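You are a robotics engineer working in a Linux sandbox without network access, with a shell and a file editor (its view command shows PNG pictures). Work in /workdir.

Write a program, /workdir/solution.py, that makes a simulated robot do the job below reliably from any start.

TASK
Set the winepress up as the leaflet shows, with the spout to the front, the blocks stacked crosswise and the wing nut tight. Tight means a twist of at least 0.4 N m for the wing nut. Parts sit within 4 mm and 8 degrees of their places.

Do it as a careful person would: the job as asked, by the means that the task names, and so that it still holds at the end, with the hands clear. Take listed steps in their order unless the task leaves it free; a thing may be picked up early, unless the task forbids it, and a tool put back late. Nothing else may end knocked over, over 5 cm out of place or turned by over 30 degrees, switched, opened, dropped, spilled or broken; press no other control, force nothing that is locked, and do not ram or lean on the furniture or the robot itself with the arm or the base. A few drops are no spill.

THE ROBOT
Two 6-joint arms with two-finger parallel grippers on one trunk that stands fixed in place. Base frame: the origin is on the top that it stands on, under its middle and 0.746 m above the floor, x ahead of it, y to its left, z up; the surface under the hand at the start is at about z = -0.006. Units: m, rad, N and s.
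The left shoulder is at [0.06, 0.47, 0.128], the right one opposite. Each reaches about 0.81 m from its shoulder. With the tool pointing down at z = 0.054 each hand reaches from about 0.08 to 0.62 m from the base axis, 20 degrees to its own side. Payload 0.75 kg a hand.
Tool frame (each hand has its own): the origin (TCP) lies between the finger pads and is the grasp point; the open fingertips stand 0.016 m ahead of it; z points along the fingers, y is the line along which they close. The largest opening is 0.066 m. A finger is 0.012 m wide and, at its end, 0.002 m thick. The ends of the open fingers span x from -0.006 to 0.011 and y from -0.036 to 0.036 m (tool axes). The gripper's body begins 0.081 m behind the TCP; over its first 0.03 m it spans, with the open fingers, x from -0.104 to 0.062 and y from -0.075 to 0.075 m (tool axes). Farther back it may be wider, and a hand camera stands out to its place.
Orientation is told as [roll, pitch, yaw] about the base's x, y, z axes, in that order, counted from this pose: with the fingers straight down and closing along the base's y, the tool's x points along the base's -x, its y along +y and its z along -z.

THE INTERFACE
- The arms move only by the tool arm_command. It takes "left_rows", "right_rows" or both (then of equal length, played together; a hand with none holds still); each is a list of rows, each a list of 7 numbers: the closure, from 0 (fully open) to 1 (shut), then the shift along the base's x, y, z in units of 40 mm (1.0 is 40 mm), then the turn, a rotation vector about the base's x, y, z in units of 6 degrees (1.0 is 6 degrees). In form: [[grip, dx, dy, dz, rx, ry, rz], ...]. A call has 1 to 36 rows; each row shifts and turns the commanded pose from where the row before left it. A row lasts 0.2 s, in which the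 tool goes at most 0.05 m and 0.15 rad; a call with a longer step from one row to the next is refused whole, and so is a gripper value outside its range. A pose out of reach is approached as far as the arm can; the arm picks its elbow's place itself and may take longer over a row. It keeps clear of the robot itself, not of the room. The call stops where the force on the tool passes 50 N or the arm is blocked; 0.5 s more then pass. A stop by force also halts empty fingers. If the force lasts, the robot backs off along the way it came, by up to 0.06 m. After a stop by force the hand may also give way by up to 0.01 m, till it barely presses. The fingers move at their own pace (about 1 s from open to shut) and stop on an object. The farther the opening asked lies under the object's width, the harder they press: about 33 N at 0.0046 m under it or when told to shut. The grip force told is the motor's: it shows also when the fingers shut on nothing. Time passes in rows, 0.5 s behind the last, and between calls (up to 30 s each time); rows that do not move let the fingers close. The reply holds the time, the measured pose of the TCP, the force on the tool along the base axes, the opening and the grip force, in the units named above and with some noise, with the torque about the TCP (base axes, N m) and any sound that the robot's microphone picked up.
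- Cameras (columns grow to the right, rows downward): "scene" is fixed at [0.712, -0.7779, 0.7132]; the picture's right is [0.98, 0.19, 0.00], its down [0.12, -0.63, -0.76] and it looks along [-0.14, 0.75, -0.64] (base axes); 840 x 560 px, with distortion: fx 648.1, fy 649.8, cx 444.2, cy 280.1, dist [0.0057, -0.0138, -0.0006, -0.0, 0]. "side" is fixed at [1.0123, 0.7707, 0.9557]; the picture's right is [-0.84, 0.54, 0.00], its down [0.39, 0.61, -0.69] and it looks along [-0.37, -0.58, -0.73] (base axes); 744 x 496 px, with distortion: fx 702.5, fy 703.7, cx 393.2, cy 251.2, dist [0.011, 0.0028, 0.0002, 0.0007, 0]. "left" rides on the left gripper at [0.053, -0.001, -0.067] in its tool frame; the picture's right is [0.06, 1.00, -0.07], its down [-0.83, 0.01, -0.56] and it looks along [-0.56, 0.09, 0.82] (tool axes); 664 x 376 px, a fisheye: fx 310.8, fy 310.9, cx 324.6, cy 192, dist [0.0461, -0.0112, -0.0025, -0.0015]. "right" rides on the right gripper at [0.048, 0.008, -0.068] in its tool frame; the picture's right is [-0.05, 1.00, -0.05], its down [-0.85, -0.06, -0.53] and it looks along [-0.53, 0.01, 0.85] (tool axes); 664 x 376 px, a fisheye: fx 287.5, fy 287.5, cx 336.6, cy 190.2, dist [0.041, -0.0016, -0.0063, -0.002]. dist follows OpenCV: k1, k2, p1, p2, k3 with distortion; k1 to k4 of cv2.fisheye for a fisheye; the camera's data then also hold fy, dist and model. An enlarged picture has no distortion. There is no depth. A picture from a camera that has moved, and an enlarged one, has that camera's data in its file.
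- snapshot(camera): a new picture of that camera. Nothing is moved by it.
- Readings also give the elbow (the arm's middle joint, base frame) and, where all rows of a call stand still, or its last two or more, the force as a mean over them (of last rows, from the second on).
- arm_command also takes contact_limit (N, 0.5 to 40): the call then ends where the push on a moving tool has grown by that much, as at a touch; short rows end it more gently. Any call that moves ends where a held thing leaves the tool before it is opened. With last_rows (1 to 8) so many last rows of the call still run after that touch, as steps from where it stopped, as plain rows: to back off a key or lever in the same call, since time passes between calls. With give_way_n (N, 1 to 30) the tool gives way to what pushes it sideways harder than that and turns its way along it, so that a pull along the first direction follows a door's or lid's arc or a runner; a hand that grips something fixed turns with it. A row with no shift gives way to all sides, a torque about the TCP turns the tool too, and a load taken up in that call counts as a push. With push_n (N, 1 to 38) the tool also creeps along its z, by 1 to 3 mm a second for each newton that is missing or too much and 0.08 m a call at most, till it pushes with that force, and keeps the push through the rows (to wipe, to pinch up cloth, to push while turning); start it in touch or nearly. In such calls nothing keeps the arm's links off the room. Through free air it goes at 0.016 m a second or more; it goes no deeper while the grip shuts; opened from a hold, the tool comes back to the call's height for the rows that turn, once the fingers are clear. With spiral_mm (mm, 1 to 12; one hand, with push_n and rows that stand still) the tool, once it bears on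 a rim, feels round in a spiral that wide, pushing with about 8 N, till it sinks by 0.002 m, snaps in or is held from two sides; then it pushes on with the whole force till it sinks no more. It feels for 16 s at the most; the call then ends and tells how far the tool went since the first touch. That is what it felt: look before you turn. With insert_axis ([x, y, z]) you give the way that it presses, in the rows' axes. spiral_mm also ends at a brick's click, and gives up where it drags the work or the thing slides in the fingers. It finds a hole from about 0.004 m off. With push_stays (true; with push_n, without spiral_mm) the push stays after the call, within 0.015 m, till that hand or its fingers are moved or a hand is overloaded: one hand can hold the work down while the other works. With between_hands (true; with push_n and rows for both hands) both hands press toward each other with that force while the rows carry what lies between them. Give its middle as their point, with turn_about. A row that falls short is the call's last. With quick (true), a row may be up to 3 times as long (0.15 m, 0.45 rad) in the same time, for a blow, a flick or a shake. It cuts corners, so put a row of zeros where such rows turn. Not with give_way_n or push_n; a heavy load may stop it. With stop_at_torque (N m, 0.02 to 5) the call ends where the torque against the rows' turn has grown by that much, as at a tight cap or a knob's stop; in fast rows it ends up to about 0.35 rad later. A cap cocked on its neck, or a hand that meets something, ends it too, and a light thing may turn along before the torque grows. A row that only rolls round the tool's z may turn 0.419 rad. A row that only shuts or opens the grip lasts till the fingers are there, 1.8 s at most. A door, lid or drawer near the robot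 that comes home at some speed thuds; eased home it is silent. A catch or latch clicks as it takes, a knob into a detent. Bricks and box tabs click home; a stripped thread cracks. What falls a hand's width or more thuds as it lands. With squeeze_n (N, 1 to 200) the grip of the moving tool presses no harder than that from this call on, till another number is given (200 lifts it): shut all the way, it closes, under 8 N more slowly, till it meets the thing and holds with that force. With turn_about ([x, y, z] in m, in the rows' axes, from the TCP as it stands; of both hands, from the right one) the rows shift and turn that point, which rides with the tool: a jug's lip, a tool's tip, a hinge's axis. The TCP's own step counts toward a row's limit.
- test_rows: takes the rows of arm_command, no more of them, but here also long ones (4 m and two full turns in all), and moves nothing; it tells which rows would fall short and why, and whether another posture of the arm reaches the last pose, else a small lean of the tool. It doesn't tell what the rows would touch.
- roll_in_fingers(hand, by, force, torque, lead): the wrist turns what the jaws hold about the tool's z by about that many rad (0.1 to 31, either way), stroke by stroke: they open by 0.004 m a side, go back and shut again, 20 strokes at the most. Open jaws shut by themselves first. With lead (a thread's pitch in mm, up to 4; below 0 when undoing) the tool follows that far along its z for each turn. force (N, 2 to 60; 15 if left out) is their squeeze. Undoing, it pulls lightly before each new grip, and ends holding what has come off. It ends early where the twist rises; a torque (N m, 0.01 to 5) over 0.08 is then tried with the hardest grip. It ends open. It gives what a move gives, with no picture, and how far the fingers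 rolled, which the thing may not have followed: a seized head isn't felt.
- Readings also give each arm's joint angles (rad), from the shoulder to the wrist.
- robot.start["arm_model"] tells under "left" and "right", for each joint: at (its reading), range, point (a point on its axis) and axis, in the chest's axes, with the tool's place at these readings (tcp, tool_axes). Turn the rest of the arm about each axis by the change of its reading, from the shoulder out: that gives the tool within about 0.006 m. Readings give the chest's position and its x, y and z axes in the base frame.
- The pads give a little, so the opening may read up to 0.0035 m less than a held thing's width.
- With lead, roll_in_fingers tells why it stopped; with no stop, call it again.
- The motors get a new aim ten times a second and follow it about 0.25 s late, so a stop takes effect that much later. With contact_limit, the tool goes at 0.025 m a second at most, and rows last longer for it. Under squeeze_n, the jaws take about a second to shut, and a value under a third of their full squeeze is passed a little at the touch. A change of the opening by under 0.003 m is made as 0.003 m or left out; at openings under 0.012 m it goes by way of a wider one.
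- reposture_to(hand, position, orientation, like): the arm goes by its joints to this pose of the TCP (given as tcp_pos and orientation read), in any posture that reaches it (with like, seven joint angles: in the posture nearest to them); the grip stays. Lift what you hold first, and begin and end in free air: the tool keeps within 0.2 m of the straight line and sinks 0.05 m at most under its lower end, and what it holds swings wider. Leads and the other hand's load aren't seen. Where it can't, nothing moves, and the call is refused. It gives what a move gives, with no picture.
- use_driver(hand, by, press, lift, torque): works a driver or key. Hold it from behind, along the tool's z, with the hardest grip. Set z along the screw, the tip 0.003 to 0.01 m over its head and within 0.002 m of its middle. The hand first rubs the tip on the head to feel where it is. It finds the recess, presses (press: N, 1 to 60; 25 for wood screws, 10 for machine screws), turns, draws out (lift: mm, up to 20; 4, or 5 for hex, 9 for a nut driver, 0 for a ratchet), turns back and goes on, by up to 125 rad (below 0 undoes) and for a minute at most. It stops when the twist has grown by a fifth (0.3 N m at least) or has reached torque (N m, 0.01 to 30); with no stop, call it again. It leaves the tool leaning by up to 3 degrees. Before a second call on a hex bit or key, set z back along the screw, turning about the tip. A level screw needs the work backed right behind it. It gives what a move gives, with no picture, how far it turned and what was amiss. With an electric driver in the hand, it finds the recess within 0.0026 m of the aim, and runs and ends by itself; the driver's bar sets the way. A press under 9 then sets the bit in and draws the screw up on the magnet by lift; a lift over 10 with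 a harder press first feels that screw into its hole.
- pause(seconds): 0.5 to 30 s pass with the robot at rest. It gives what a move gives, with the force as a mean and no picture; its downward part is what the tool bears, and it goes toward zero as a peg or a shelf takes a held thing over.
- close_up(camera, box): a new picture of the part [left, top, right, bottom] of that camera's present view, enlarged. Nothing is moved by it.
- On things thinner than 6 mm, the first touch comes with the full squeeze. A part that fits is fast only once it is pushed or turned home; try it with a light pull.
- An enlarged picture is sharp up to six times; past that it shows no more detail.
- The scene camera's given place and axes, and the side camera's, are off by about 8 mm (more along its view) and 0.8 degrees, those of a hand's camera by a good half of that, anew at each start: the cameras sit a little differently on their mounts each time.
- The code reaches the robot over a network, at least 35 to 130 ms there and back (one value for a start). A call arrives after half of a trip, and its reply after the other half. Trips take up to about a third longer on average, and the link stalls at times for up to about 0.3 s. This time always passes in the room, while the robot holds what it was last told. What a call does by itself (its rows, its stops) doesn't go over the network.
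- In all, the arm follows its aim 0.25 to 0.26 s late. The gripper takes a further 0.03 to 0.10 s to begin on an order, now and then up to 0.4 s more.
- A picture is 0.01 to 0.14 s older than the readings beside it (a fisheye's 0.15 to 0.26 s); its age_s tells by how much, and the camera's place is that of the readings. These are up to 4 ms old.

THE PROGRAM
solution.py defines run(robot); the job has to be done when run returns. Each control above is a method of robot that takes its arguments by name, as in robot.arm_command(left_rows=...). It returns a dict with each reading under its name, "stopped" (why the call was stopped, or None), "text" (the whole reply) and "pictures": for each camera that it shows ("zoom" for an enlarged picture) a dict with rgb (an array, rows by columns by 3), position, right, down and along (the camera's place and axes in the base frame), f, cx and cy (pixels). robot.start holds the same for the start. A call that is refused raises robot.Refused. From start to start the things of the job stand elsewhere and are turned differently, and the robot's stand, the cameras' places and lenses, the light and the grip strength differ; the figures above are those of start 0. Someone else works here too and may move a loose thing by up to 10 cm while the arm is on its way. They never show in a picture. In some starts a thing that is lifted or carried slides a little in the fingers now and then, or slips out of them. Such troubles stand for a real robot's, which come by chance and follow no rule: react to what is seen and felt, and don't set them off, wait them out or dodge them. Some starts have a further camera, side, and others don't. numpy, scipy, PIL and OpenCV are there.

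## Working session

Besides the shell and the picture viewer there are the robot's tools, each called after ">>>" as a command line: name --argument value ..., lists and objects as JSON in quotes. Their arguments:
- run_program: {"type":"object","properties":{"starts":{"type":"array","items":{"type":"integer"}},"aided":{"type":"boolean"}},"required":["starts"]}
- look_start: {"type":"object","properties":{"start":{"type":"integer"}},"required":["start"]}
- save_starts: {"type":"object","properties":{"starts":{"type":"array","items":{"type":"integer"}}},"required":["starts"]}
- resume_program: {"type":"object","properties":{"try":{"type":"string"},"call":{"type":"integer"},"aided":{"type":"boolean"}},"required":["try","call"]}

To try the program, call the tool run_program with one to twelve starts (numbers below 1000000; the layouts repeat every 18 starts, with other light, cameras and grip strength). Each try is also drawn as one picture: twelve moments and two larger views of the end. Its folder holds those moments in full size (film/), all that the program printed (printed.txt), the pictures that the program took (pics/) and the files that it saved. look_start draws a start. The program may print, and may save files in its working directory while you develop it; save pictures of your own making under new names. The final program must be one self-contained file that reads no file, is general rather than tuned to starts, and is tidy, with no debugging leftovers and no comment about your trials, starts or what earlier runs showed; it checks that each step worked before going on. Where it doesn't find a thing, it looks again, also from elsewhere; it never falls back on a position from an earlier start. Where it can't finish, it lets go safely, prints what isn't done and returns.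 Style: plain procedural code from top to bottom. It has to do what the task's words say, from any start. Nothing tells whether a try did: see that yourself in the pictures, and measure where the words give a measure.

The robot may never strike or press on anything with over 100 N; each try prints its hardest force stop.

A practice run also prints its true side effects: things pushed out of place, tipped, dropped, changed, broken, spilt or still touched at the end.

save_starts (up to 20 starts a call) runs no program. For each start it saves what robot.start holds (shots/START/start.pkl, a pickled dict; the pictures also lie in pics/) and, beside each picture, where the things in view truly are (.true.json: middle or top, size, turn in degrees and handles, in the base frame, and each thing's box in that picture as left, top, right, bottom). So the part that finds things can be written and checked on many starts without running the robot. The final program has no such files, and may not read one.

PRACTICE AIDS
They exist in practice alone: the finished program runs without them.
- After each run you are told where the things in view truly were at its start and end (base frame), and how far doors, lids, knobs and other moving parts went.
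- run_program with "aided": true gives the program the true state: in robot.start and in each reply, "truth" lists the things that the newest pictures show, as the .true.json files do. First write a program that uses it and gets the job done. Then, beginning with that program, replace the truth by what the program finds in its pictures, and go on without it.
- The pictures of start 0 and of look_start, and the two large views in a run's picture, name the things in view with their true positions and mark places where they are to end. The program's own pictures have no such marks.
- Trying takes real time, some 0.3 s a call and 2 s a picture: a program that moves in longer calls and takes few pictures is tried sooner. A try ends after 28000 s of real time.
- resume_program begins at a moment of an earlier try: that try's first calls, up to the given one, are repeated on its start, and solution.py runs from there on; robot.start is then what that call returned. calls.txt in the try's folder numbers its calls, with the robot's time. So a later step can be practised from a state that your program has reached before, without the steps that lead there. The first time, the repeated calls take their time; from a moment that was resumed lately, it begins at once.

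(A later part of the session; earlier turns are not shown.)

```bash
cd /workdir && export OMP_NUM_THREADS=1 OPENBLAS_NUM_THREADS=1; cp tmp/src_bak8/*.py src/; cat > tmp/e21.py <<'E'
exec(open('dev/ed.py').read())
sub('import cv2\n','from itertools import product\n\nimport cv2\n')
sub('''    """Pushes the lying nut round until a wing points at the nearer shoulder. Tells whether there was a need and a way."""
''','''    """Pushes the lying nut round until a wing points at the nearer shoulder. Tells whether there was a need and a way.

    A wing is pushed away rather than drawn near, since fingers that reach over it bear on its top and may tip the nut.
    """
''')
sub('''    for turning in (off, off - np.sign(off) * np.pi):
        angles = far + np.pi + np.sign(turning) * np.linspace(abs(turning) + 42 * DEG, 17 * DEG, int(abs(turning) / (8 * DEG)) + 5)
''','''    for turning, drawn in product((off, off - np.sign(off) * np.pi), (False, True)):
        angles = far + np.pi * drawn + np.sign(turning) * np.linspace(abs(turning) + 42 * DEG, 17 * DEG, int(abs(turning) / (8 * DEG)) + 5)
''')
sub('cost + abs(turning), (far','cost + abs(turning) * (1 + 3 * drawn), (far')
sub('''    back_off(hand)
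    state["belief"]["nut"] = best_turned''','''    back_off(hand)
    open_to(hand, FULL_OPENING)
    state["belief"]["nut"] = best_turned''')
E
python3 tmp/e21.py && python3 build.py dev/tools.py dev/hooks.py; cp tmp/final_v1.py solution.py; python3 - <<'E'
exec(open('/workdir/dev/off.py').read())
np.set_printoptions(precision=2,suppress=True,linewidth=200)
restore('043_start91','end')
for spots in OVERVIEWS+(((.3,.12),(.37,.35),(.36,.36),(.38,.47),(.4,.47)),):
    for a,b in spots:
        q=joints_for('left',frame((a,b,.28))@pointing(0,4*DEG)); print(a,b,q,strain(q),strain(q,0))
print({tuple(np.round(start_of(n)[0]['arm_model']['left']['joints'][1]['point'] if 'joints' in start_of(n)[0]['arm_model']['left'] else 0,2)) for n in range(0,18,6)})
E
for f in travel route stand_by best_turned; do grep -h "^def $f(" -A32 src/*.py | awk 'NR>1&&/^def |^# --/{exit}1' | grep -v '^$'; done; grep -n "arm's reach" src/*.py
```

```text
0.39 0.17 [-0.77  0.3   0.98  0.07  1.8  -0.78] 2.0037261612670547 0.290395303773515
0.39 0.42 [-0.17 -0.12  1.53  0.03  1.66 -0.19] 0.06132355500201869 0.0
0.42 0.29 [-0.49  0.12  1.24  0.05  1.72 -0.5 ] 0.21889400927685607 0.0
0.41 0.54 [ 0.19 -0.05  1.44  0.01  1.67  0.17] 0.08363802563030329 0.0
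0.35 0.1 [-0.94  0.43  0.77  0.08  1.89 -0.94] inf inf
0.33 0.35 [-0.45 -0.25  1.65  0.05  1.67 -0.47] 0.06788844861112477 0.0
0.3 0.12 [-1.01  0.22  1.09  0.08  1.78 -1.02] 0.7546844637123029 0.05470251039035349
0.37 0.35 [-0.4  -0.12  1.53  0.04  1.67 -0.41] 0.06840717318845393 0.0
0.36 0.36 [-0.38 -0.17  1.58  0.04  1.66 -0.4 ] 0.06294382612786353 0.0
0.38 0.47 [-0.01 -0.17  1.58  0.02  1.66 -0.03] 0.05573253879825628 0.0
0.4 0.47 [-0.01 -0.1   1.51  0.02  1.66 -0.03] 0.0638282505270715 0.0
def travel(hand, pose):
    """Goes to a pose by a short way that keeps the arm and its load clear."""
    start, end, tree = read_joints(hand), joints_for(hand, pose), obstacles(held(hand))
    check_reach(hand, np.isfinite(strain(end, spare=0)))
    ends = np.array([start, end])
    free_at_ends = least_room(hand, ends, reading(hand, "finger_gap"), tree)
    def length(way):
        return norm(np.diff(tool(hand, np.array(way))[:, :3, 3], axis=0)).sum()
    def risk(way):
        path = route(hand, way, 0.012)
        from_ends = norm(tool(hand, path)[:, None, :3, 3] - tool(hand, ends)[:, :3, 3])
        wanted = (free_at_ends + from_ends / 3).min(1, initial=BERTH)
        free = least_room(hand, path, reading(hand, "finger_gap"), tree)
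        blocked = (free < np.minimum(wanted - 0.006, 0.004)).any() or arms_apart(hand, path[2::3], read_joints(other(hand))) < 0.025
        return np.inf if blocked else (np.maximum(wanted - free, 0) ** 3).sum() / 0.02 ** 3
    outs, ins = [[(risk(way), way) for way in exits(hand, joints, tree)] for joints in ends]
    ways = [(a + b + length(out + back[::-1]), out, back) for a, out in outs for b, back in ins]
    best = (np.inf, None)
    for least, out, back in sorted(ways, key=lambda way: way[0]):
        if least < best[0]:
            best = min(best, (least + risk([out[-1], back[-1]]), out + back[::-1]), key=lambda way: way[0])
    if best[1] is None:
        raise Trouble(f"no free way for the {hand} arm")
    drive(hand, route(hand, best[1], 0.018 if held(hand) else 0.028))
def route(hand, corners, stride):
    """Joint angles through these corners, in steps that move the tool by about a stride."""
    check_reach(hand, np.isfinite(corners))
    path = []
    for start, end in zip(corners, corners[1:]):
        poses = links(hand, np.linspace(start, end, 6))[2]
        steps = np.array([difference(b, a) for a, b in zip(poses, poses[1:])])
        count = int(np.ceil(max(norm(steps[:, :3]).sum(), norm(steps[:, 3:]).sum() / 4, np.abs(end - start).max() / 5) / stride - 0.05))
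        path += list(np.linspace(start, end, count + 1)[1:])
    return np.array(path or [corners[-1]])
def stand_by(hand, busy_poses, swing=0.0):
    """Parks a hand where its camera watches the stand, out of the way of these poses of the other hand."""
    centre, busy = place("stand")[:3, 3], joints_for(other(hand), np.array(busy_poses))
    azimuth = bearing(hand, centre) - swing * np.sign(SHOULDER[hand][1])
    for distance, tilt in ((0.22, 32), (0.28, 35), (0.34, 35), (0.40, 20)):
        pose = frame(centre + 0.29 * Z) @ about(Z, azimuth) @ frame(-distance * X) @ pointing(0, tilt * DEG)
        if np.isfinite(strain(joints_for(hand, pose), 0)) and arms_apart(other(hand), busy, joints_for(hand, pose)) > 0.07:
            break
    open_to(hand, FULL_OPENING)
    if norm(difference(pose, tool(hand))) > 0.04:
        travel(hand, pose)
        learn(picture(hand))
def best_turned(name, pose, views, margin=0.0):
    """The turn of a round thing at which its legs, handles, wings or spout agree best. It has to beat the given one by a margin."""
    period, stride, _ = SEARCHES[name]
    poses, totals = pose @ about(Z, wrapped(np.arange(0, period, stride / 2), period) * DEG), np.zeros(1)
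    for view in views:
        note(view["reply"])
        scores = np.array([agreement(view, name, turned, 0.002) for turned in poses])
        scores[0] += margin
        totals = totals + scores * np.median(scores)
    return poses[totals.argmax()]
src/e_motion.py:55:        raise Trouble(f"out of the {hand} arm's reach")
src/g_skills.py:146:    """Draws the fingers away, as far as the arm's reach allows."""Traceback (most recent call last):
  File "<stdin>", line 7, in <module>
TypeError: 'numpy.int64' object is not iterable
```

```bash
cd /workdir && export OMP_NUM_THREADS=1 OPENBLAS_NUM_THREADS=1; cat > tmp/e22.py <<'E'
exec(open('dev/ed.py').read())
sub('((0.35, 0.1), (0.33, 0.35))','((0.31, 0.13), (0.33, 0.35))')
sub('''            if not held(hand) and arms_apart(hand, joints_for(hand, pose)[None], read_joints(other(hand))) > 0.05:
''','''            joints = joints_for(hand, pose)
            if not held(hand) and np.isfinite(strain(joints, 0)) and arms_apart(hand, joints[None], read_joints(other(hand))) > 0.05:
''')
E
python3 tmp/e22.py; cat > dev/e13.py <<'E'
def _take():
    for _ in range(4):
        if not carrier('nut'): move_on('nut',places('nut')[0])
def _run(robot):
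    begin(robot)
    for hand in HANDS: fit(prepared(state["lenses"][hand], hand), fingers(hand))
    attempt(survey); attempt(slide_between_arms)
    try: _take()
    except Trouble as t: print(t); recover(); _take()
    print('held by',carrier('nut'))
E
python3 build.py dev/tools.py dev/hooks.py dev/e13.py
```

```text
(no output)
```

>>> run_program --starts '[91,1801,1815,1833,1851,1869,1812,1810]' --aided true

```text
start 91: the program ran to its end; ended at 135 s after 64 calls; force stops 0; side effects: cider nut is still touched; picture: runs/044_start91/film.png
truly, at the start (base frame, m): winepress stand middle [0.458, 0.004, 0.111], turned 95.0 degrees; juice pan middle [0.473, -0.166, 0.023], turned -61.0 degrees; pulp basket middle [0.432, 0.199, 0.046], turned -62.0 degrees; half moon board middle [0.45, -0.406, 0.019], turned -4.0 degrees; half moon board middle [0.533, -0.329, 0.024], turned 44.0 degrees; press block middle [0.576, 0.19, 0.02], turned -166.0 degrees; press block middle [0.548, 0.223, 0.02], turned 14.0 degrees; press block middle [0.538, 0.297, 0.02], turned 13.0 degrees; press block middle [0.555, 0.365, 0.02], turned 23.0 degrees; pressure plate middle [0.379, 0.353, 0.021], turned 72.0 degrees; wing nut middle [0.6, -0.121, 0.026], turned 135.0 degrees; winepress leaflet middle [0.21, -0.077, 0.132], turned 98.0 degrees; winepress work board middle [0.505, 0.026, 0.005], turned 93.0 degrees
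truly, at the end (base frame, m): winepress stand middle [0.449, 0.015, 0.111], turned 95.0 degrees; juice pan middle [0.472, -0.165, 0.023], turned -61.0 degrees; pulp basket middle [0.432, 0.199, 0.046], turned -62.0 degrees; half moon board middle [0.45, -0.406, 0.019], turned -4.0 degrees; half moon board middle [0.533, -0.329, 0.024], turned 44.0 degrees; press block middle [0.576, 0.19, 0.02], turned -166.0 degrees; press block middle [0.548, 0.223, 0.02], turned 14.0 degrees; press block middle [0.537, 0.297, 0.02], turned 13.0 degrees; press block middle [0.555, 0.365, 0.02], turned 23.0 degrees; pressure plate middle [0.379, 0.353, 0.021], turned 72.0 degrees; wing nut middle [0.612, -0.119, 0.053], turned -146.0 degrees; winepress work board middle [0.505, 0.026, 0.005], turned 93.0 degrees; winepress leaflet middle [0.21, -0.077, 0.132], turned 98.0 degrees
held by right

start 1801: the program ran to its end; ended at 148 s after 64 calls; force stops 0; side effects: cider nut is still touched; picture: runs/044_start1801/film.png
truly, at the start (base frame, m): winepress stand middle [0.458, 0.004, 0.111], turned 95.0 degrees; juice pan middle [0.473, -0.166, 0.023], turned -61.0 degrees; pulp basket middle [0.432, 0.199, 0.046], turned -62.0 degrees; half moon board middle [0.451, -0.407, 0.019], turned -4.0 degrees; half moon board middle [0.533, -0.329, 0.024], turned 44.0 degrees; press block middle [0.576, 0.19, 0.02], turned -166.0 degrees; press block middle [0.548, 0.223, 0.02], turned 14.0 degrees; press block middle [0.538, 0.297, 0.02], turned 13.0 degrees; press block middle [0.555, 0.365, 0.02], turned 23.0 degrees; pressure plate middle [0.379, 0.353, 0.021], turned 72.0 degrees; wing nut middle [0.6, -0.121, 0.026], turned 135.0 degrees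; winepress leaflet middle [0.21, -0.077, 0.132], turned 98.0 degrees; yellow t-shirt middle [0.402, 0.753, 0.031], its own corners (two of the hem, then the upper outer ends) [[0.481, 0.759, 0.0], [0.409, 0.749, 0.0], [0.35, 0.85, 0.0], [0.458, 0.677, 0.0]], the middle of its top edge [0.318, 0.774, 0.004], 21% lying open; winepress work board middle [0.505, 0.026, 0.005], turned 93.0 degrees
truly, at the end (base frame, m): winepress stand middle [0.45, 0.014, 0.111], turned 95.0 degrees; juice pan middle [0.472, -0.165, 0.023], turned -61.0 degrees; pulp basket middle [0.431, 0.199, 0.046], turned -62.0 degrees; half moon board middle [0.451, -0.407, 0.019], turned -3.0 degrees; half moon board middle [0.532, -0.329, 0.024], turned 44.0 degrees; press block middle [0.576, 0.191, 0.02], turned -166.0 degrees; press block middle [0.548, 0.223, 0.02], turned 14.0 degrees; press block middle [0.537, 0.298, 0.02], turned 13.0 degrees; press block middle [0.555, 0.366, 0.02], turned 23.0 degrees; pressure plate middle [0.379, 0.354, 0.021], turned 72.0 degrees; wing nut middle [0.61, -0.117, 0.054], turned -149.0 degrees; winepress work board middle [0.505, 0.026, 0.005], turned 93.0 degrees; winepress leaflet middle [0.21, -0.077, 0.132], turned 98.0 degrees
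held by right

start 1815: the program ran to its end; ended at 143 s after 69 calls; force stops 0; side effects: cider nut is still touched; picture: runs/044_start1815/film.png
truly, at the start (base frame, m): winepress stand middle [0.477, 0.055, 0.114], turned 94.0 degrees; juice pan middle [0.498, -0.132, 0.023], turned 87.0 degrees; pulp basket middle [0.402, 0.252, 0.046], turned -171.0 degrees; half moon board middle [0.461, -0.336, 0.024], turned 77.0 degrees; half moon board middle [0.614, -0.3, 0.024], turned 90.0 degrees; press block middle [0.546, 0.208, 0.019], turned 8.0 degrees; press block middle [0.53, 0.264, 0.019], turned -151.0 degrees; press block middle [0.532, 0.326, 0.019], turned 16.0 degrees; press block middle [0.544, 0.389, 0.019], turned -170.0 degrees; pressure plate middle [0.307, 0.436, 0.018], turned 66.0 degrees; wing nut middle [0.654, -0.037, 0.026], turned -81.0 degrees; yellow t-shirt middle [0.337, 0.766, 0.03], its own corners (two of the hem, then the upper outer ends) [[0.415, 0.78, 0.0], [0.344, 0.763, 0.0], [0.276, 0.858, -0.001], [0.4, 0.696, -0.001]], the middle of its top edge [0.251, 0.779, 0.003], 21% lying open; winepress leaflet middle [0.193, 0.063, 0.131], turned 93.0 degrees; winepress work board middle [0.515, 0.05, 0.004], turned 98.0 degrees
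truly, at the end (base frame, m): winepress stand middle [0.46, 0.071, 0.114], turned 96.0 degrees; juice pan middle [0.498, -0.132, 0.023], turned 87.0 degrees; pulp basket middle [0.401, 0.252, 0.046], turned -171.0 degrees; half moon board middle [0.461, -0.336, 0.024], turned 77.0 degrees; half moon board middle [0.614, -0.3, 0.024], turned 90.0 degrees; press block middle [0.546, 0.208, 0.019], turned 8.0 degrees; press block middle [0.53, 0.264, 0.019], turned -151.0 degrees; press block middle [0.532, 0.326, 0.019], turned 16.0 degrees; press block middle [0.544, 0.389, 0.019], turned -170.0 degrees; pressure plate middle [0.307, 0.436, 0.018], turned 65.0 degrees; wing nut middle [0.663, -0.048, 0.047], turned -153.0 degrees; winepress work board middle [0.514, 0.05, 0.004], turned 98.0 degrees; winepress leaflet middle [0.193, 0.063, 0.131], turned 93.0 degrees
held by right

start 1833: the program ran to its end; ended at 184 s after 88 calls; force stops 0; side effects: cider nut is still touched; picture: runs/044_start1833/film.png
truly, at the start (base frame, m): winepress stand middle [0.477, 0.055, 0.114], turned 94.0 degrees; juice pan middle [0.498, -0.132, 0.023], turned 87.0 degrees; pulp basket middle [0.402, 0.252, 0.046], turned -171.0 degrees; half moon board middle [0.461, -0.336, 0.024], turned 77.0 degrees; half moon board middle [0.614, -0.3, 0.024], turned 90.0 degrees; press block middle [0.546, 0.208, 0.019], turned 8.0 degrees; press block middle [0.53, 0.264, 0.019], turned -151.0 degrees; press block middle [0.532, 0.326, 0.019], turned 16.0 degrees; press block middle [0.544, 0.389, 0.019], turned -170.0 degrees; pressure plate middle [0.307, 0.436, 0.018], turned 66.0 degrees; wing nut middle [0.654, -0.037, 0.026], turned -81.0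 degrees; yellow t-shirt middle [0.337, 0.766, 0.03], its own corners (two of the hem, then the upper outer ends) [[0.415, 0.78, 0.0], [0.344, 0.763, 0.0], [0.276, 0.858, -0.001], [0.4, 0.696, -0.001]], the middle of its top edge [0.251, 0.779, 0.003], 21% lying open; winepress leaflet middle [0.193, 0.063, 0.131], turned 93.0 degrees; winepress work board middle [0.515, 0.05, 0.004], turned 98.0 degrees
truly, at the end (base frame, m): winepress stand middle [0.46, 0.067, 0.114], turned 95.0 degrees; juice pan middle [0.499, -0.131, 0.023], turned 86.0 degrees; pulp basket middle [0.401, 0.252, 0.046], turned -171.0 degrees; half moon board middle [0.461, -0.336, 0.024], turned 77.0 degrees; half moon board middle [0.614, -0.3, 0.024], turned 90.0 degrees; press block middle [0.546, 0.208, 0.019], turned 8.0 degrees; press block middle [0.53, 0.264, 0.019], turned -151.0 degrees; press block middle [0.532, 0.326, 0.019], turned 16.0 degrees; press block middle [0.544, 0.389, 0.019], turned -170.0 degrees; pressure plate middle [0.307, 0.436, 0.018], turned 66.0 degrees; wing nut middle [0.669, -0.05, 0.048], turned -171.0 degrees; winepress work board middle [0.514, 0.05, 0.004], turned 98.0 degrees; winepress leaflet middle [0.193, 0.063, 0.131], turned 93.0 degrees
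the nut is not where it was
held by right

start 1851: the program ran to its end; ended at 174 s after 84 calls; force stops 0; side effects: cider nut is still touched; picture: runs/044_start1851/film.png
truly, at the start (base frame, m): winepress stand middle [0.477, 0.055, 0.114], turned 94.0 degrees; juice pan middle [0.498, -0.132, 0.023], turned 87.0 degrees; pulp basket middle [0.402, 0.252, 0.046], turned -171.0 degrees; half moon board middle [0.461, -0.336, 0.024], turned 77.0 degrees; half moon board middle [0.614, -0.3, 0.024], turned 90.0 degrees; press block middle [0.546, 0.208, 0.019], turned 8.0 degrees; press block middle [0.53, 0.264, 0.019], turned -151.0 degrees; press block middle [0.532, 0.326, 0.019], turned 16.0 degrees; press block middle [0.544, 0.389, 0.019], turned -170.0 degrees; pressure plate middle [0.307, 0.436, 0.018], turned 66.0 degrees; wing nut middle [0.654, -0.037, 0.026], turned -81.0 degrees; winepress leaflet middle [0.193, 0.063, 0.131], turned 93.0 degrees; winepress work board middle [0.515, 0.05, 0.004], turned 98.0 degrees
truly, at the end (base frame, m): winepress stand middle [0.46, 0.069, 0.114], turned 96.0 degrees; juice pan middle [0.501, -0.13, 0.023], turned 87.0 degrees; pulp basket middle [0.401, 0.252, 0.046], turned -171.0 degrees; half moon board middle [0.461, -0.336, 0.024], turned 77.0 degrees; half moon board middle [0.613, -0.3, 0.024], turned 90.0 degrees; press block middle [0.546, 0.208, 0.019], turned 8.0 degrees; press block middle [0.53, 0.264, 0.019], turned -151.0 degrees; press block middle [0.532, 0.326, 0.019], turned 16.0 degrees; press block middle [0.544, 0.389, 0.019], turned -170.0 degrees; pressure plate middle [0.307, 0.436, 0.018], turned 65.0 degrees; wing nut middle [0.67, -0.049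, 0.048], turned -174.0 degrees; winepress work board middle [0.514, 0.05, 0.004], turned 98.0 degrees; winepress leaflet middle [0.193, 0.063, 0.131], turned 93.0 degrees
the nut is not where it was
held by right

start 1869: the program ran to its end; ended at 143 s after 71 calls; force stops 0; side effects: none; picture: runs/044_start1869/film.png
truly, at the start (base frame, m): winepress stand middle [0.477, 0.055, 0.114], turned 94.0 degrees; juice pan middle [0.498, -0.132, 0.023], turned 87.0 degrees; pulp basket middle [0.402, 0.252, 0.046], turned -171.0 degrees; half moon board middle [0.461, -0.336, 0.024], turned 77.0 degrees; half moon board middle [0.614, -0.3, 0.024], turned 90.0 degrees; press block middle [0.546, 0.208, 0.019], turned 8.0 degrees; press block middle [0.53, 0.264, 0.019], turned -151.0 degrees; press block middle [0.532, 0.326, 0.019], turned 16.0 degrees; press block middle [0.544, 0.389, 0.019], turned -170.0 degrees; pressure plate middle [0.307, 0.436, 0.018], turned 66.0 degrees; wing nut middle [0.654, -0.037, 0.026], turned -81.0 degrees; winepress leaflet middle [0.193, 0.063, 0.131], turned 93.0 degrees; winepress work board middle [0.515, 0.05, 0.004], turned 98.0 degrees
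truly, at the end (base frame, m): winepress stand middle [0.45, 0.06, 0.114], turned 93.0 degrees; juice pan middle [0.498, -0.132, 0.023], turned 87.0 degrees; pulp basket middle [0.401, 0.252, 0.046], turned -171.0 degrees; half moon board middle [0.461, -0.336, 0.024], turned 77.0 degrees; half moon board middle [0.614, -0.3, 0.024], turned 90.0 degrees; press block middle [0.546, 0.208, 0.019], turned 8.0 degrees; press block middle [0.53, 0.264, 0.019], turned -151.0 degrees; press block middle [0.532, 0.326, 0.019], turned 16.0 degrees; press block middle [0.544, 0.389, 0.019], turned -170.0 degrees; pressure plate middle [0.307, 0.436, 0.018], turned 66.0 degrees; wing nut middle [0.663, -0.054, 0.026], turned 153.0 degrees; winepress work board middle [0.515, 0.05, 0.004], turned 98.0 degrees; winepress leaflet middle [0.193, 0.063, 0.131], turned 93.0 degrees
the fingers did not close on the nut
FAILED Trouble('the nut is not where it was')

start 1812: the program ran to its end; ended at 170 s after 84 calls; force stops 0; side effects: cider nut is still touched; picture: runs/044_start1812/film.png
truly, at the start (base frame, m): winepress stand middle [0.554, -0.023, 0.11], turned -107.0 degrees; juice pan middle [0.403, -0.363, 0.02], turned 12.0 degrees; pulp basket middle [0.451, 0.172, 0.043], turned -88.0 degrees; half moon board middle [0.631, -0.229, 0.021], turned 155.0 degrees; half moon board middle [0.58, -0.422, 0.017], turned -29.0 degrees; press block middle [0.615, 0.153, 0.017], turned 11.0 degrees; press block middle [0.565, 0.229, 0.017], turned 5.0 degrees; press block middle [0.576, 0.267, 0.017], turned 4.0 degrees; press block middle [0.571, 0.322, 0.017], turned 147.0 degrees; pressure plate middle [0.445, 0.368, 0.018], turned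 158.0 degrees; wing nut middle [0.641, -0.127, 0.023], turned 120.0 degrees; yellow t-shirt middle [0.382, 0.719, 0.027], its own corners (two of the hem, then the upper outer ends) [[0.46, 0.73, -0.003], [0.389, 0.716, -0.003], [0.325, 0.813, -0.004], [0.442, 0.646, -0.004]], the middle of its top edge [0.297, 0.735, 0.0], 21% lying open; winepress leaflet middle [0.2, -0.045, 0.128], turned 89.0 degrees; winepress work board middle [0.526, -0.003, 0.001], turned 94.0 degrees
truly, at the end (base frame, m): winepress stand middle [0.487, -0.015, 0.11], turned -109.0 degrees; juice pan middle [0.402, -0.363, 0.02], turned 12.0 degrees; pulp basket middle [0.451, 0.172, 0.043], turned -88.0 degrees; half moon board middle [0.631, -0.228, 0.021], turned 155.0 degrees; half moon board middle [0.58, -0.422, 0.017], turned -29.0 degrees; press block middle [0.615, 0.153, 0.017], turned 11.0 degrees; press block middle [0.565, 0.229, 0.017], turned 5.0 degrees; press block middle [0.575, 0.267, 0.017], turned 4.0 degrees; press block middle [0.571, 0.323, 0.017], turned 147.0 degrees; pressure plate middle [0.444, 0.368, 0.018], turned 158.0 degrees; wing nut middle [0.657, -0.126, 0.051], turned 60.0 degrees; winepress work board middle [0.526, -0.003, 0.001], turned 94.0 degrees; winepress leaflet middle [0.2, -0.045, 0.128], turned 89.0 degrees
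the nut is not where it was
held by right

start 1810: the program ran to its end; ended at 146 s after 65 calls; force stops 0; side effects: cider nut is still touched; picture: runs/044_start1810/film.png
truly, at the start (base frame, m): winepress stand middle [0.474, 0.101, 0.114], turned 98.0 degrees; juice pan middle [0.472, -0.122, 0.022], turned -122.0 degrees; pulp basket middle [0.39, 0.351, 0.045], turned 92.0 degrees; half moon board middle [0.457, -0.33, 0.017], turned -68.0 degrees; half moon board middle [0.628, -0.275, 0.023], turned 23.0 degrees; press block middle [0.576, 0.265, 0.018], turned 4.0 degrees; press block middle [0.586, 0.321, 0.018], turned -147.0 degrees; press block middle [0.582, 0.366, 0.018], turned 25.0 degrees; press block middle [0.54, 0.43, 0.018], turned 46.0 degrees; pressure plate middle [0.577, 0.512, 0.019], turned 167.0 degrees; wing nut middle [0.632, -0.082, 0.025], turned -5.0 degrees; winepress leaflet middle [0.192, 0.053, 0.129], turned 88.0 degrees; winepress work board middle [0.513, 0.106, 0.002], turned 94.0 degrees
truly, at the end (base frame, m): winepress stand middle [0.454, 0.077, 0.114], turned 89.0 degrees; juice pan middle [0.47, -0.123, 0.022], turned -122.0 degrees; pulp basket middle [0.388, 0.35, 0.045], turned 92.0 degrees; half moon board middle [0.456, -0.331, 0.017], turned -67.0 degrees; half moon board middle [0.625, -0.277, 0.023], turned 23.0 degrees; press block middle [0.574, 0.264, 0.018], turned 4.0 degrees; press block middle [0.585, 0.319, 0.018], turned -147.0 degrees; press block middle [0.58, 0.365, 0.018], turned 25.0 degrees; press block middle [0.538, 0.428, 0.018], turned 46.0 degrees; pressure plate middle [0.576, 0.511, 0.019], turned 167.0 degrees; wing nut middle [0.632, -0.08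, 0.043], turned 21.0 degrees; winepress work board middle [0.511, 0.105, 0.002], turned 94.0 degrees; winepress leaflet middle [0.192, 0.053, 0.129], turned 88.0 degrees
held by right
```

```bash
cd /workdir && export OMP_NUM_THREADS=1 OPENBLAS_NUM_THREADS=1; cp tmp/final_v1.py solution.py; python3 tmp/t41.py | grep 044; sed -n '/PLAN.*nut/,$p' runs/044_start1869/log.txt | sed 's/stand:.* nut:/nut:/; s/| stand true.*//' | cut -c1-170 | head -42; ls runs/044_start1869/p00[4-7]*.png | sed 's/.*p00//;s/.png//' | tr '\n' ' '; sed -n 111,143p src/g_skills.py; sed -n 158,170p src/g_skills.py
```

```text
044_start1801 13.6 ([0.6, -0.12], 135.0, 0) ([0.609, -0.117], -153.0, 0) ['1.3']
044_start1810 6.3 ([0.63, -0.083], -5.0, 0) ([0.632, -0.08], 21.0, 0) ['3.3']
044_start1812 inf ([0.641, -0.127], 120.0, 0) ([0.656, -0.127], 59.0, 0) ['1.8']
044_start1815 inf ([0.654, -0.037], -81.0, 0) ([0.663, -0.047], -153.0, 0) ['3.1']
044_start1833 inf ([0.654, -0.037], -81.0, 0) ([0.668, -0.048], -169.0, 0) ['17.3']
runs/044_start1833 c73 t152 PLAN 17.3 right nut goal
044_start1851 inf ([0.654, -0.037], -81.0, 0) ([0.669, -0.049], -173.0, 0) ['3.3']
044_start1869 inf ([0.654, -0.037], -81.0, 0) ([0.661, -0.053], 173.0, 0) ['3.8']
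runs/044_start1869 c66 t138 PLAN 6.9 right nut goal
044_start91 17.1 ([0.6, -0.121], 135.0, 0) ([0.611, -0.12], -150.0, 0) ['1.3']
c39 t90 PLAN inf None nut False
c41 t99   travel left [-2.2 -1.5  2.9  0.7 -0.4  0.1]
c42 t99   look left f-left:72 f+left:66 nut:49 
c43 t104   travel right [-1.2 -0.6 -8.4  0.1  0.2 -0.1]
c44 t104   look right f-righ:78 f+righ:70 block1:71 block2:39 block3:76 block4:65 nut:62 
c45 t106   shut right 0.0
c46 t108   glide right [-1.9  0.1 -2.7 -0.4 -0.2  0.1]
c47 t110   glide right [ 0.7  1.6  7.7  0.3 -0.6  0. ]
c48 t111   glide right [ 1.6 -0.9  6.2  0.5 -0.6 -0.1]
c49 t112   glide right [ 1.8 -1.5  5.9  0.5 -0.4 -0.3]
c50 t114   glide right [ 1.7 -1.4  5.9  0.1 -0.5  0.1]
c51 t115   glide right [ 0.1  1.9  7.6  0.3 -0.2  0.3]
c53 t122   glide right [ 3.5  2.6  7.7  0.2 -1.2 -0.4]
c56 t124 TURN nut -75.0
c57 t124   look right f-righ:78 f+righ:72 block1:38 block2:69 block3:86 block4:81 nut:37 
c57 t124 PLAN 3.8 right nut goal
c57 t124 PICK nut right at [658.6 -48.5  10.4] grip [-34.2   0.   24.4] tilt 45 wall 469
c58 t127   travel right [-1.1 -0.7 -2.1 -0.1 -0.1 -0.4]
c59 t127   look right f-righ:75 f+righ:75 nut:35 | nut true [-123.9 -186.2   -0.1] y80 t0 err [ 0.8  0.3 -0.7] y39 t0
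c61 t131   glide right [-2.3 -1.3 -2.   0.2  0.5 -0.2]
c62 t133   glide right [ 0.1  0.6  3.   0.1 -0.2  0.5]
c63 t133   look right f-righ:78 f+righ:75 block1:60 block2:62 block3:84 block4:68 nut:36 | nut true [-123.9 -186.2   -0.1] y80 t0 err [ 0.8  0.8 -0.7] y39 t0
c64 t135   glide right [-0.5 -1.3  0.8 -0.3  0.  -0.1]
c65 t137   shut right 0.0
c65 t137 PRINT the fingers did not close on the nut
c65 t137 RECOVER
c66 t138 SURVEY missing [] s 0.976/0.974 [-3.  2.  1.] front 0 nut [-1.  2. -1.] y39 wall 481
c66 t138 PLAN 6.9 right nut goal
c66 t138 PICK nut right at [657.8 -49.4  10.4] grip [-34.2   0.   24.4] tilt 45 wall 482
c68 t143   travel right [ 2.4  2.5  6.3  0.4 -0.5 -0.1]
c69 t143   look right f-righ:74 f+righ:72 nut:30 | nut true [-125.  -188.1   -0.1] y60 t0 err [ 1.9  2.8 -0.7] y59 t0
c71 t143   look right f-righ:74 f+righ:72 nut:30 | nut true [-125.  -188.1   -0.1] y60 t0 err [ 1.9  2.8 -0.7] y59 t0
c71 t143   look scene nut:23 f-righ:79 f+righ:76 | nut true [-125.  -188.1   -0.1] y60 t0 err [ 0.9  2.7 -0.7] y59 t0
c71 t143 FAILED Traceback (most recent call last):
  File "solution.py", line 2197, in _run
    try: _take()
         ~~~~~^^
  File "solution.py", line 2192, in _take
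    if not carrier('nut'): move_on('nut',places('nut')[0])
                           ~~~~~~~^^^^^^^^^^^^^^^^^^^^^^^^
  File "solution.py", line 1639, in move_on
    pick(name, hand, grip)
42 44 55 56 57 59 63 69 70 71 def holds(hand, name):
    gap = reading(hand, "finger_gap")
    return gap > 0.0008 and any(abs(gap + 0.0015 - width * scale()) < 0.004 for width in WIDTHS[kind(name)])


def check_hold(hand, *cameras):
    """Makes sure that the part is still in the fingers, and looks how it sits there."""
    name = held(hand)
    if not holds(hand, name):
        raise Trouble(f"the {kind(name)} has slipped out of the fingers")
    loosen([name], [0.0007] * 3 + [0.02] * 3, apply(tool(hand), PAD))
    if not sees(name, hand, *cameras):
        loosen([name], [0.003] * 3 + [0.1] * 3, apply(tool(hand), PAD))
        if not sees(name, hand, other(hand), "scene"):
            raise Trouble(f"the {kind(name)} does not show in the fingers")


def grasp(name, hand, grip):
    """Looks at a thing from nearby and shuts the fingers on it."""
    start = backed_off(place(name) @ grip)
    roomy = least_room(hand, joints_for(hand, start)[None], FULL_OPENING, obstacles())[0] > 0.012
    open_to(hand, FULL_OPENING if roomy else opening_for(name))
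    travel(hand, start)
    find_again(name, hand)
    open_to(hand, opening_for(name))
    settle(hand, poised(place(name) @ grip), 0.002, 0.004)
    find_again(name, hand)
    settle(hand, place(name) @ grip, 0.0015)
    open_to(hand, 0)
    if not holds(hand, name):
        state["matches"][name] = 0
        raise Trouble(f"the fingers did not close on the {kind(name)}")

def pick(name, hand, grip):
    """Takes a part with this grip, from where it lies or from the other hand."""
    giver = carrier(name)
    grasp(name, hand, grip)
    hand_over(name, hand)
    loosen([name], [0.0015] * 3 + [0.03, 0.03, 0.08], apply(tool(hand), PAD))
    if giver:
        release(giver, name)
    else:
        glide(hand, raised(tool(hand), 0.025), 0.006)
        weigh(hand)
    check_hold(hand)
```

```bash
cd /workdir && export OMP_NUM_THREADS=1 OPENBLAS_NUM_THREADS=1; cat > tmp/e23.py <<'E'
exec(open('dev/ed.py').read())
sub('''    A wing is pushed away rather than drawn near, since fingers that reach over it bear on its top and may tip the nut.
''','''    A wing is pushed away where the arm reaches so far. Fingers that draw it near bear on its top, so that the nut
    pivots on its rim: it turns farther than they go, and may tip.
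''')
sub('''        angles = far + np.pi * drawn + np.sign(turning) * np.linspace(abs(turning) + 42 * DEG, 17 * DEG, int(abs(turning) / (8 * DEG)) + 5)
''','''        arc = np.linspace(abs(turning) + 42 * DEG, 17 * DEG + 0.4 * abs(turning) * drawn, int(abs(turning) / (8 * DEG)) + 5)
        angles = far + np.pi * drawn + np.sign(turning) * arc
''')
sub('''    state["belief"]["nut"] = best_turned("nut", place("nut"), views_of("nut", hand, "scene"))
    loosen(["nut"], [0.005, 0.005, 0, 0, 0, 0.2])
    find_again("nut", hand)
''','''    views = views_of("nut", hand, "scene")
    del state["belief"]["nut"]
    find_things(views[:1], views[1:])
    survey()
''')
sub('''        state["matches"][name] = 0
        raise Trouble(f"the fingers did not close''','''        state["matches"][name] = 0
        if lies_apart(name):
            del state["belief"][name]
        raise Trouble(f"the fingers did not close''')
sub('''def holds(hand, name):''','''def lies_apart(name):
    """Whether a thing is neither in a hand nor on the press."""
    return not carrier(name) and from_spindle(name) > 0.07


def holds(hand, name):''')
sub('name == "nut" and not carrier(name) and from_spindle(name) > 0.07 and','name == "nut" and lies_apart(name) and')
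sub('[name for name in names if carrier(name) or from_spindle(name) < 0.07]','[name for name in names if not lies_apart(name)]')
redef('sits_well','''
def sits_well(name, goal):
    """Whether a part has room to spare within its bounds. Less is asked of one that the press centres or that was set anew."""
    count = state["placed"].count(name)
    distance = {"block": 0.0013, "moon": 0.0019}.get(kind(name), 0.0035) + 0.0004 * count
    return sits(name, goal, min(distance, 0.0035), min(2 + count if name in BLOCKS else 4.5, 4.5) * DEG)
''')
E
python3 tmp/e23.py; sed -i 's/^    try: _take()$/    attempt(_take)/; /except Trouble as t/d' dev/e13.py; python3 build.py dev/tools.py dev/hooks.py dev/e13.py; grep -n "^GOOD_MATCH\|GOOD_MATCH =" src/*.py; grep -h "def from_spindle" -A3 src/*.py; grep -h "SITS.*block" runs/03[89]*/log.txt runs/043*/log.txt | sort -u | python3 -c "
import sys,re,numpy as np
A=np.array([re.search(r'\[(.*?)\]',l)[1].split() for l in sys.stdin],float); d=np.linalg.norm(A[:,:3],axis=1); a=np.linalg.norm(A[:,3:],axis=1); print(len(d),np.sort(d)[-16:].round(1),np.sort(a)[-8:].round(1))"; grep "SITS False" runs/03[089]*/log.txt runs/043*/log.txt | cut -c1-110
```

```text
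src/c_vision.py:125:GOOD_MATCH = 0.33
def from_spindle(name):
    return norm((middle_of(name) - place("stand")[:3, 3])[:2])


101 [1.5 1.5 1.6 1.6 1.6 1.6 1.7 1.7 1.7 1.7 1.7 1.8 2.1 2.2 2.3 2.6] [1.1 1.1 1.1 1.2 1.3 1.8 2.1 2.2]
runs/030_start55/log.txt:c201 t336 SITS False moon 1 [ 0.2 -2.3 -0.1 -0.  -0.1  0.4] | moon 1 true [-2.7 -0.4 
runs/030_start55/log.txt:c297 t472 SITS False moon 2 [-1.5  2.5  0.  -0.6 -0.1 -2. ] | moon 2 true [ 2.5  1.5 
runs/030_start55/log.txt:c297 t472 SITS False moon 1 [-1.4  1.5 -0.1  0.1 -0.1 -3.6] | moon 1 true [ 0.6  1.3 
runs/030_start56/log.txt:c201 t380 SITS False moon 2 [-1.1  2.4  0.3 -1.3 -0.4 -2.1] | moon 2 true [ 4.7 -1.2 
runs/030_start56/log.txt:c320 t612 SITS False moon 1 [-0.6 -2.6 -0.3 -0.1 -0.2  0.2] | moon 1 true [-2.5  1.7 
runs/030_start57/log.txt:c436 t734 SITS False moon 1 [ 2.6 -0.5 -0.2 -0.2  0.3 -1. ] | moon 1 true [ 3.5 -1.  
runs/039_start65/log.txt:c332 t577 SITS False block 2 [ 1.3 -2.3  0.  -0.2 -0.9  0.8] | block 2 true [ -1.9 -2
```

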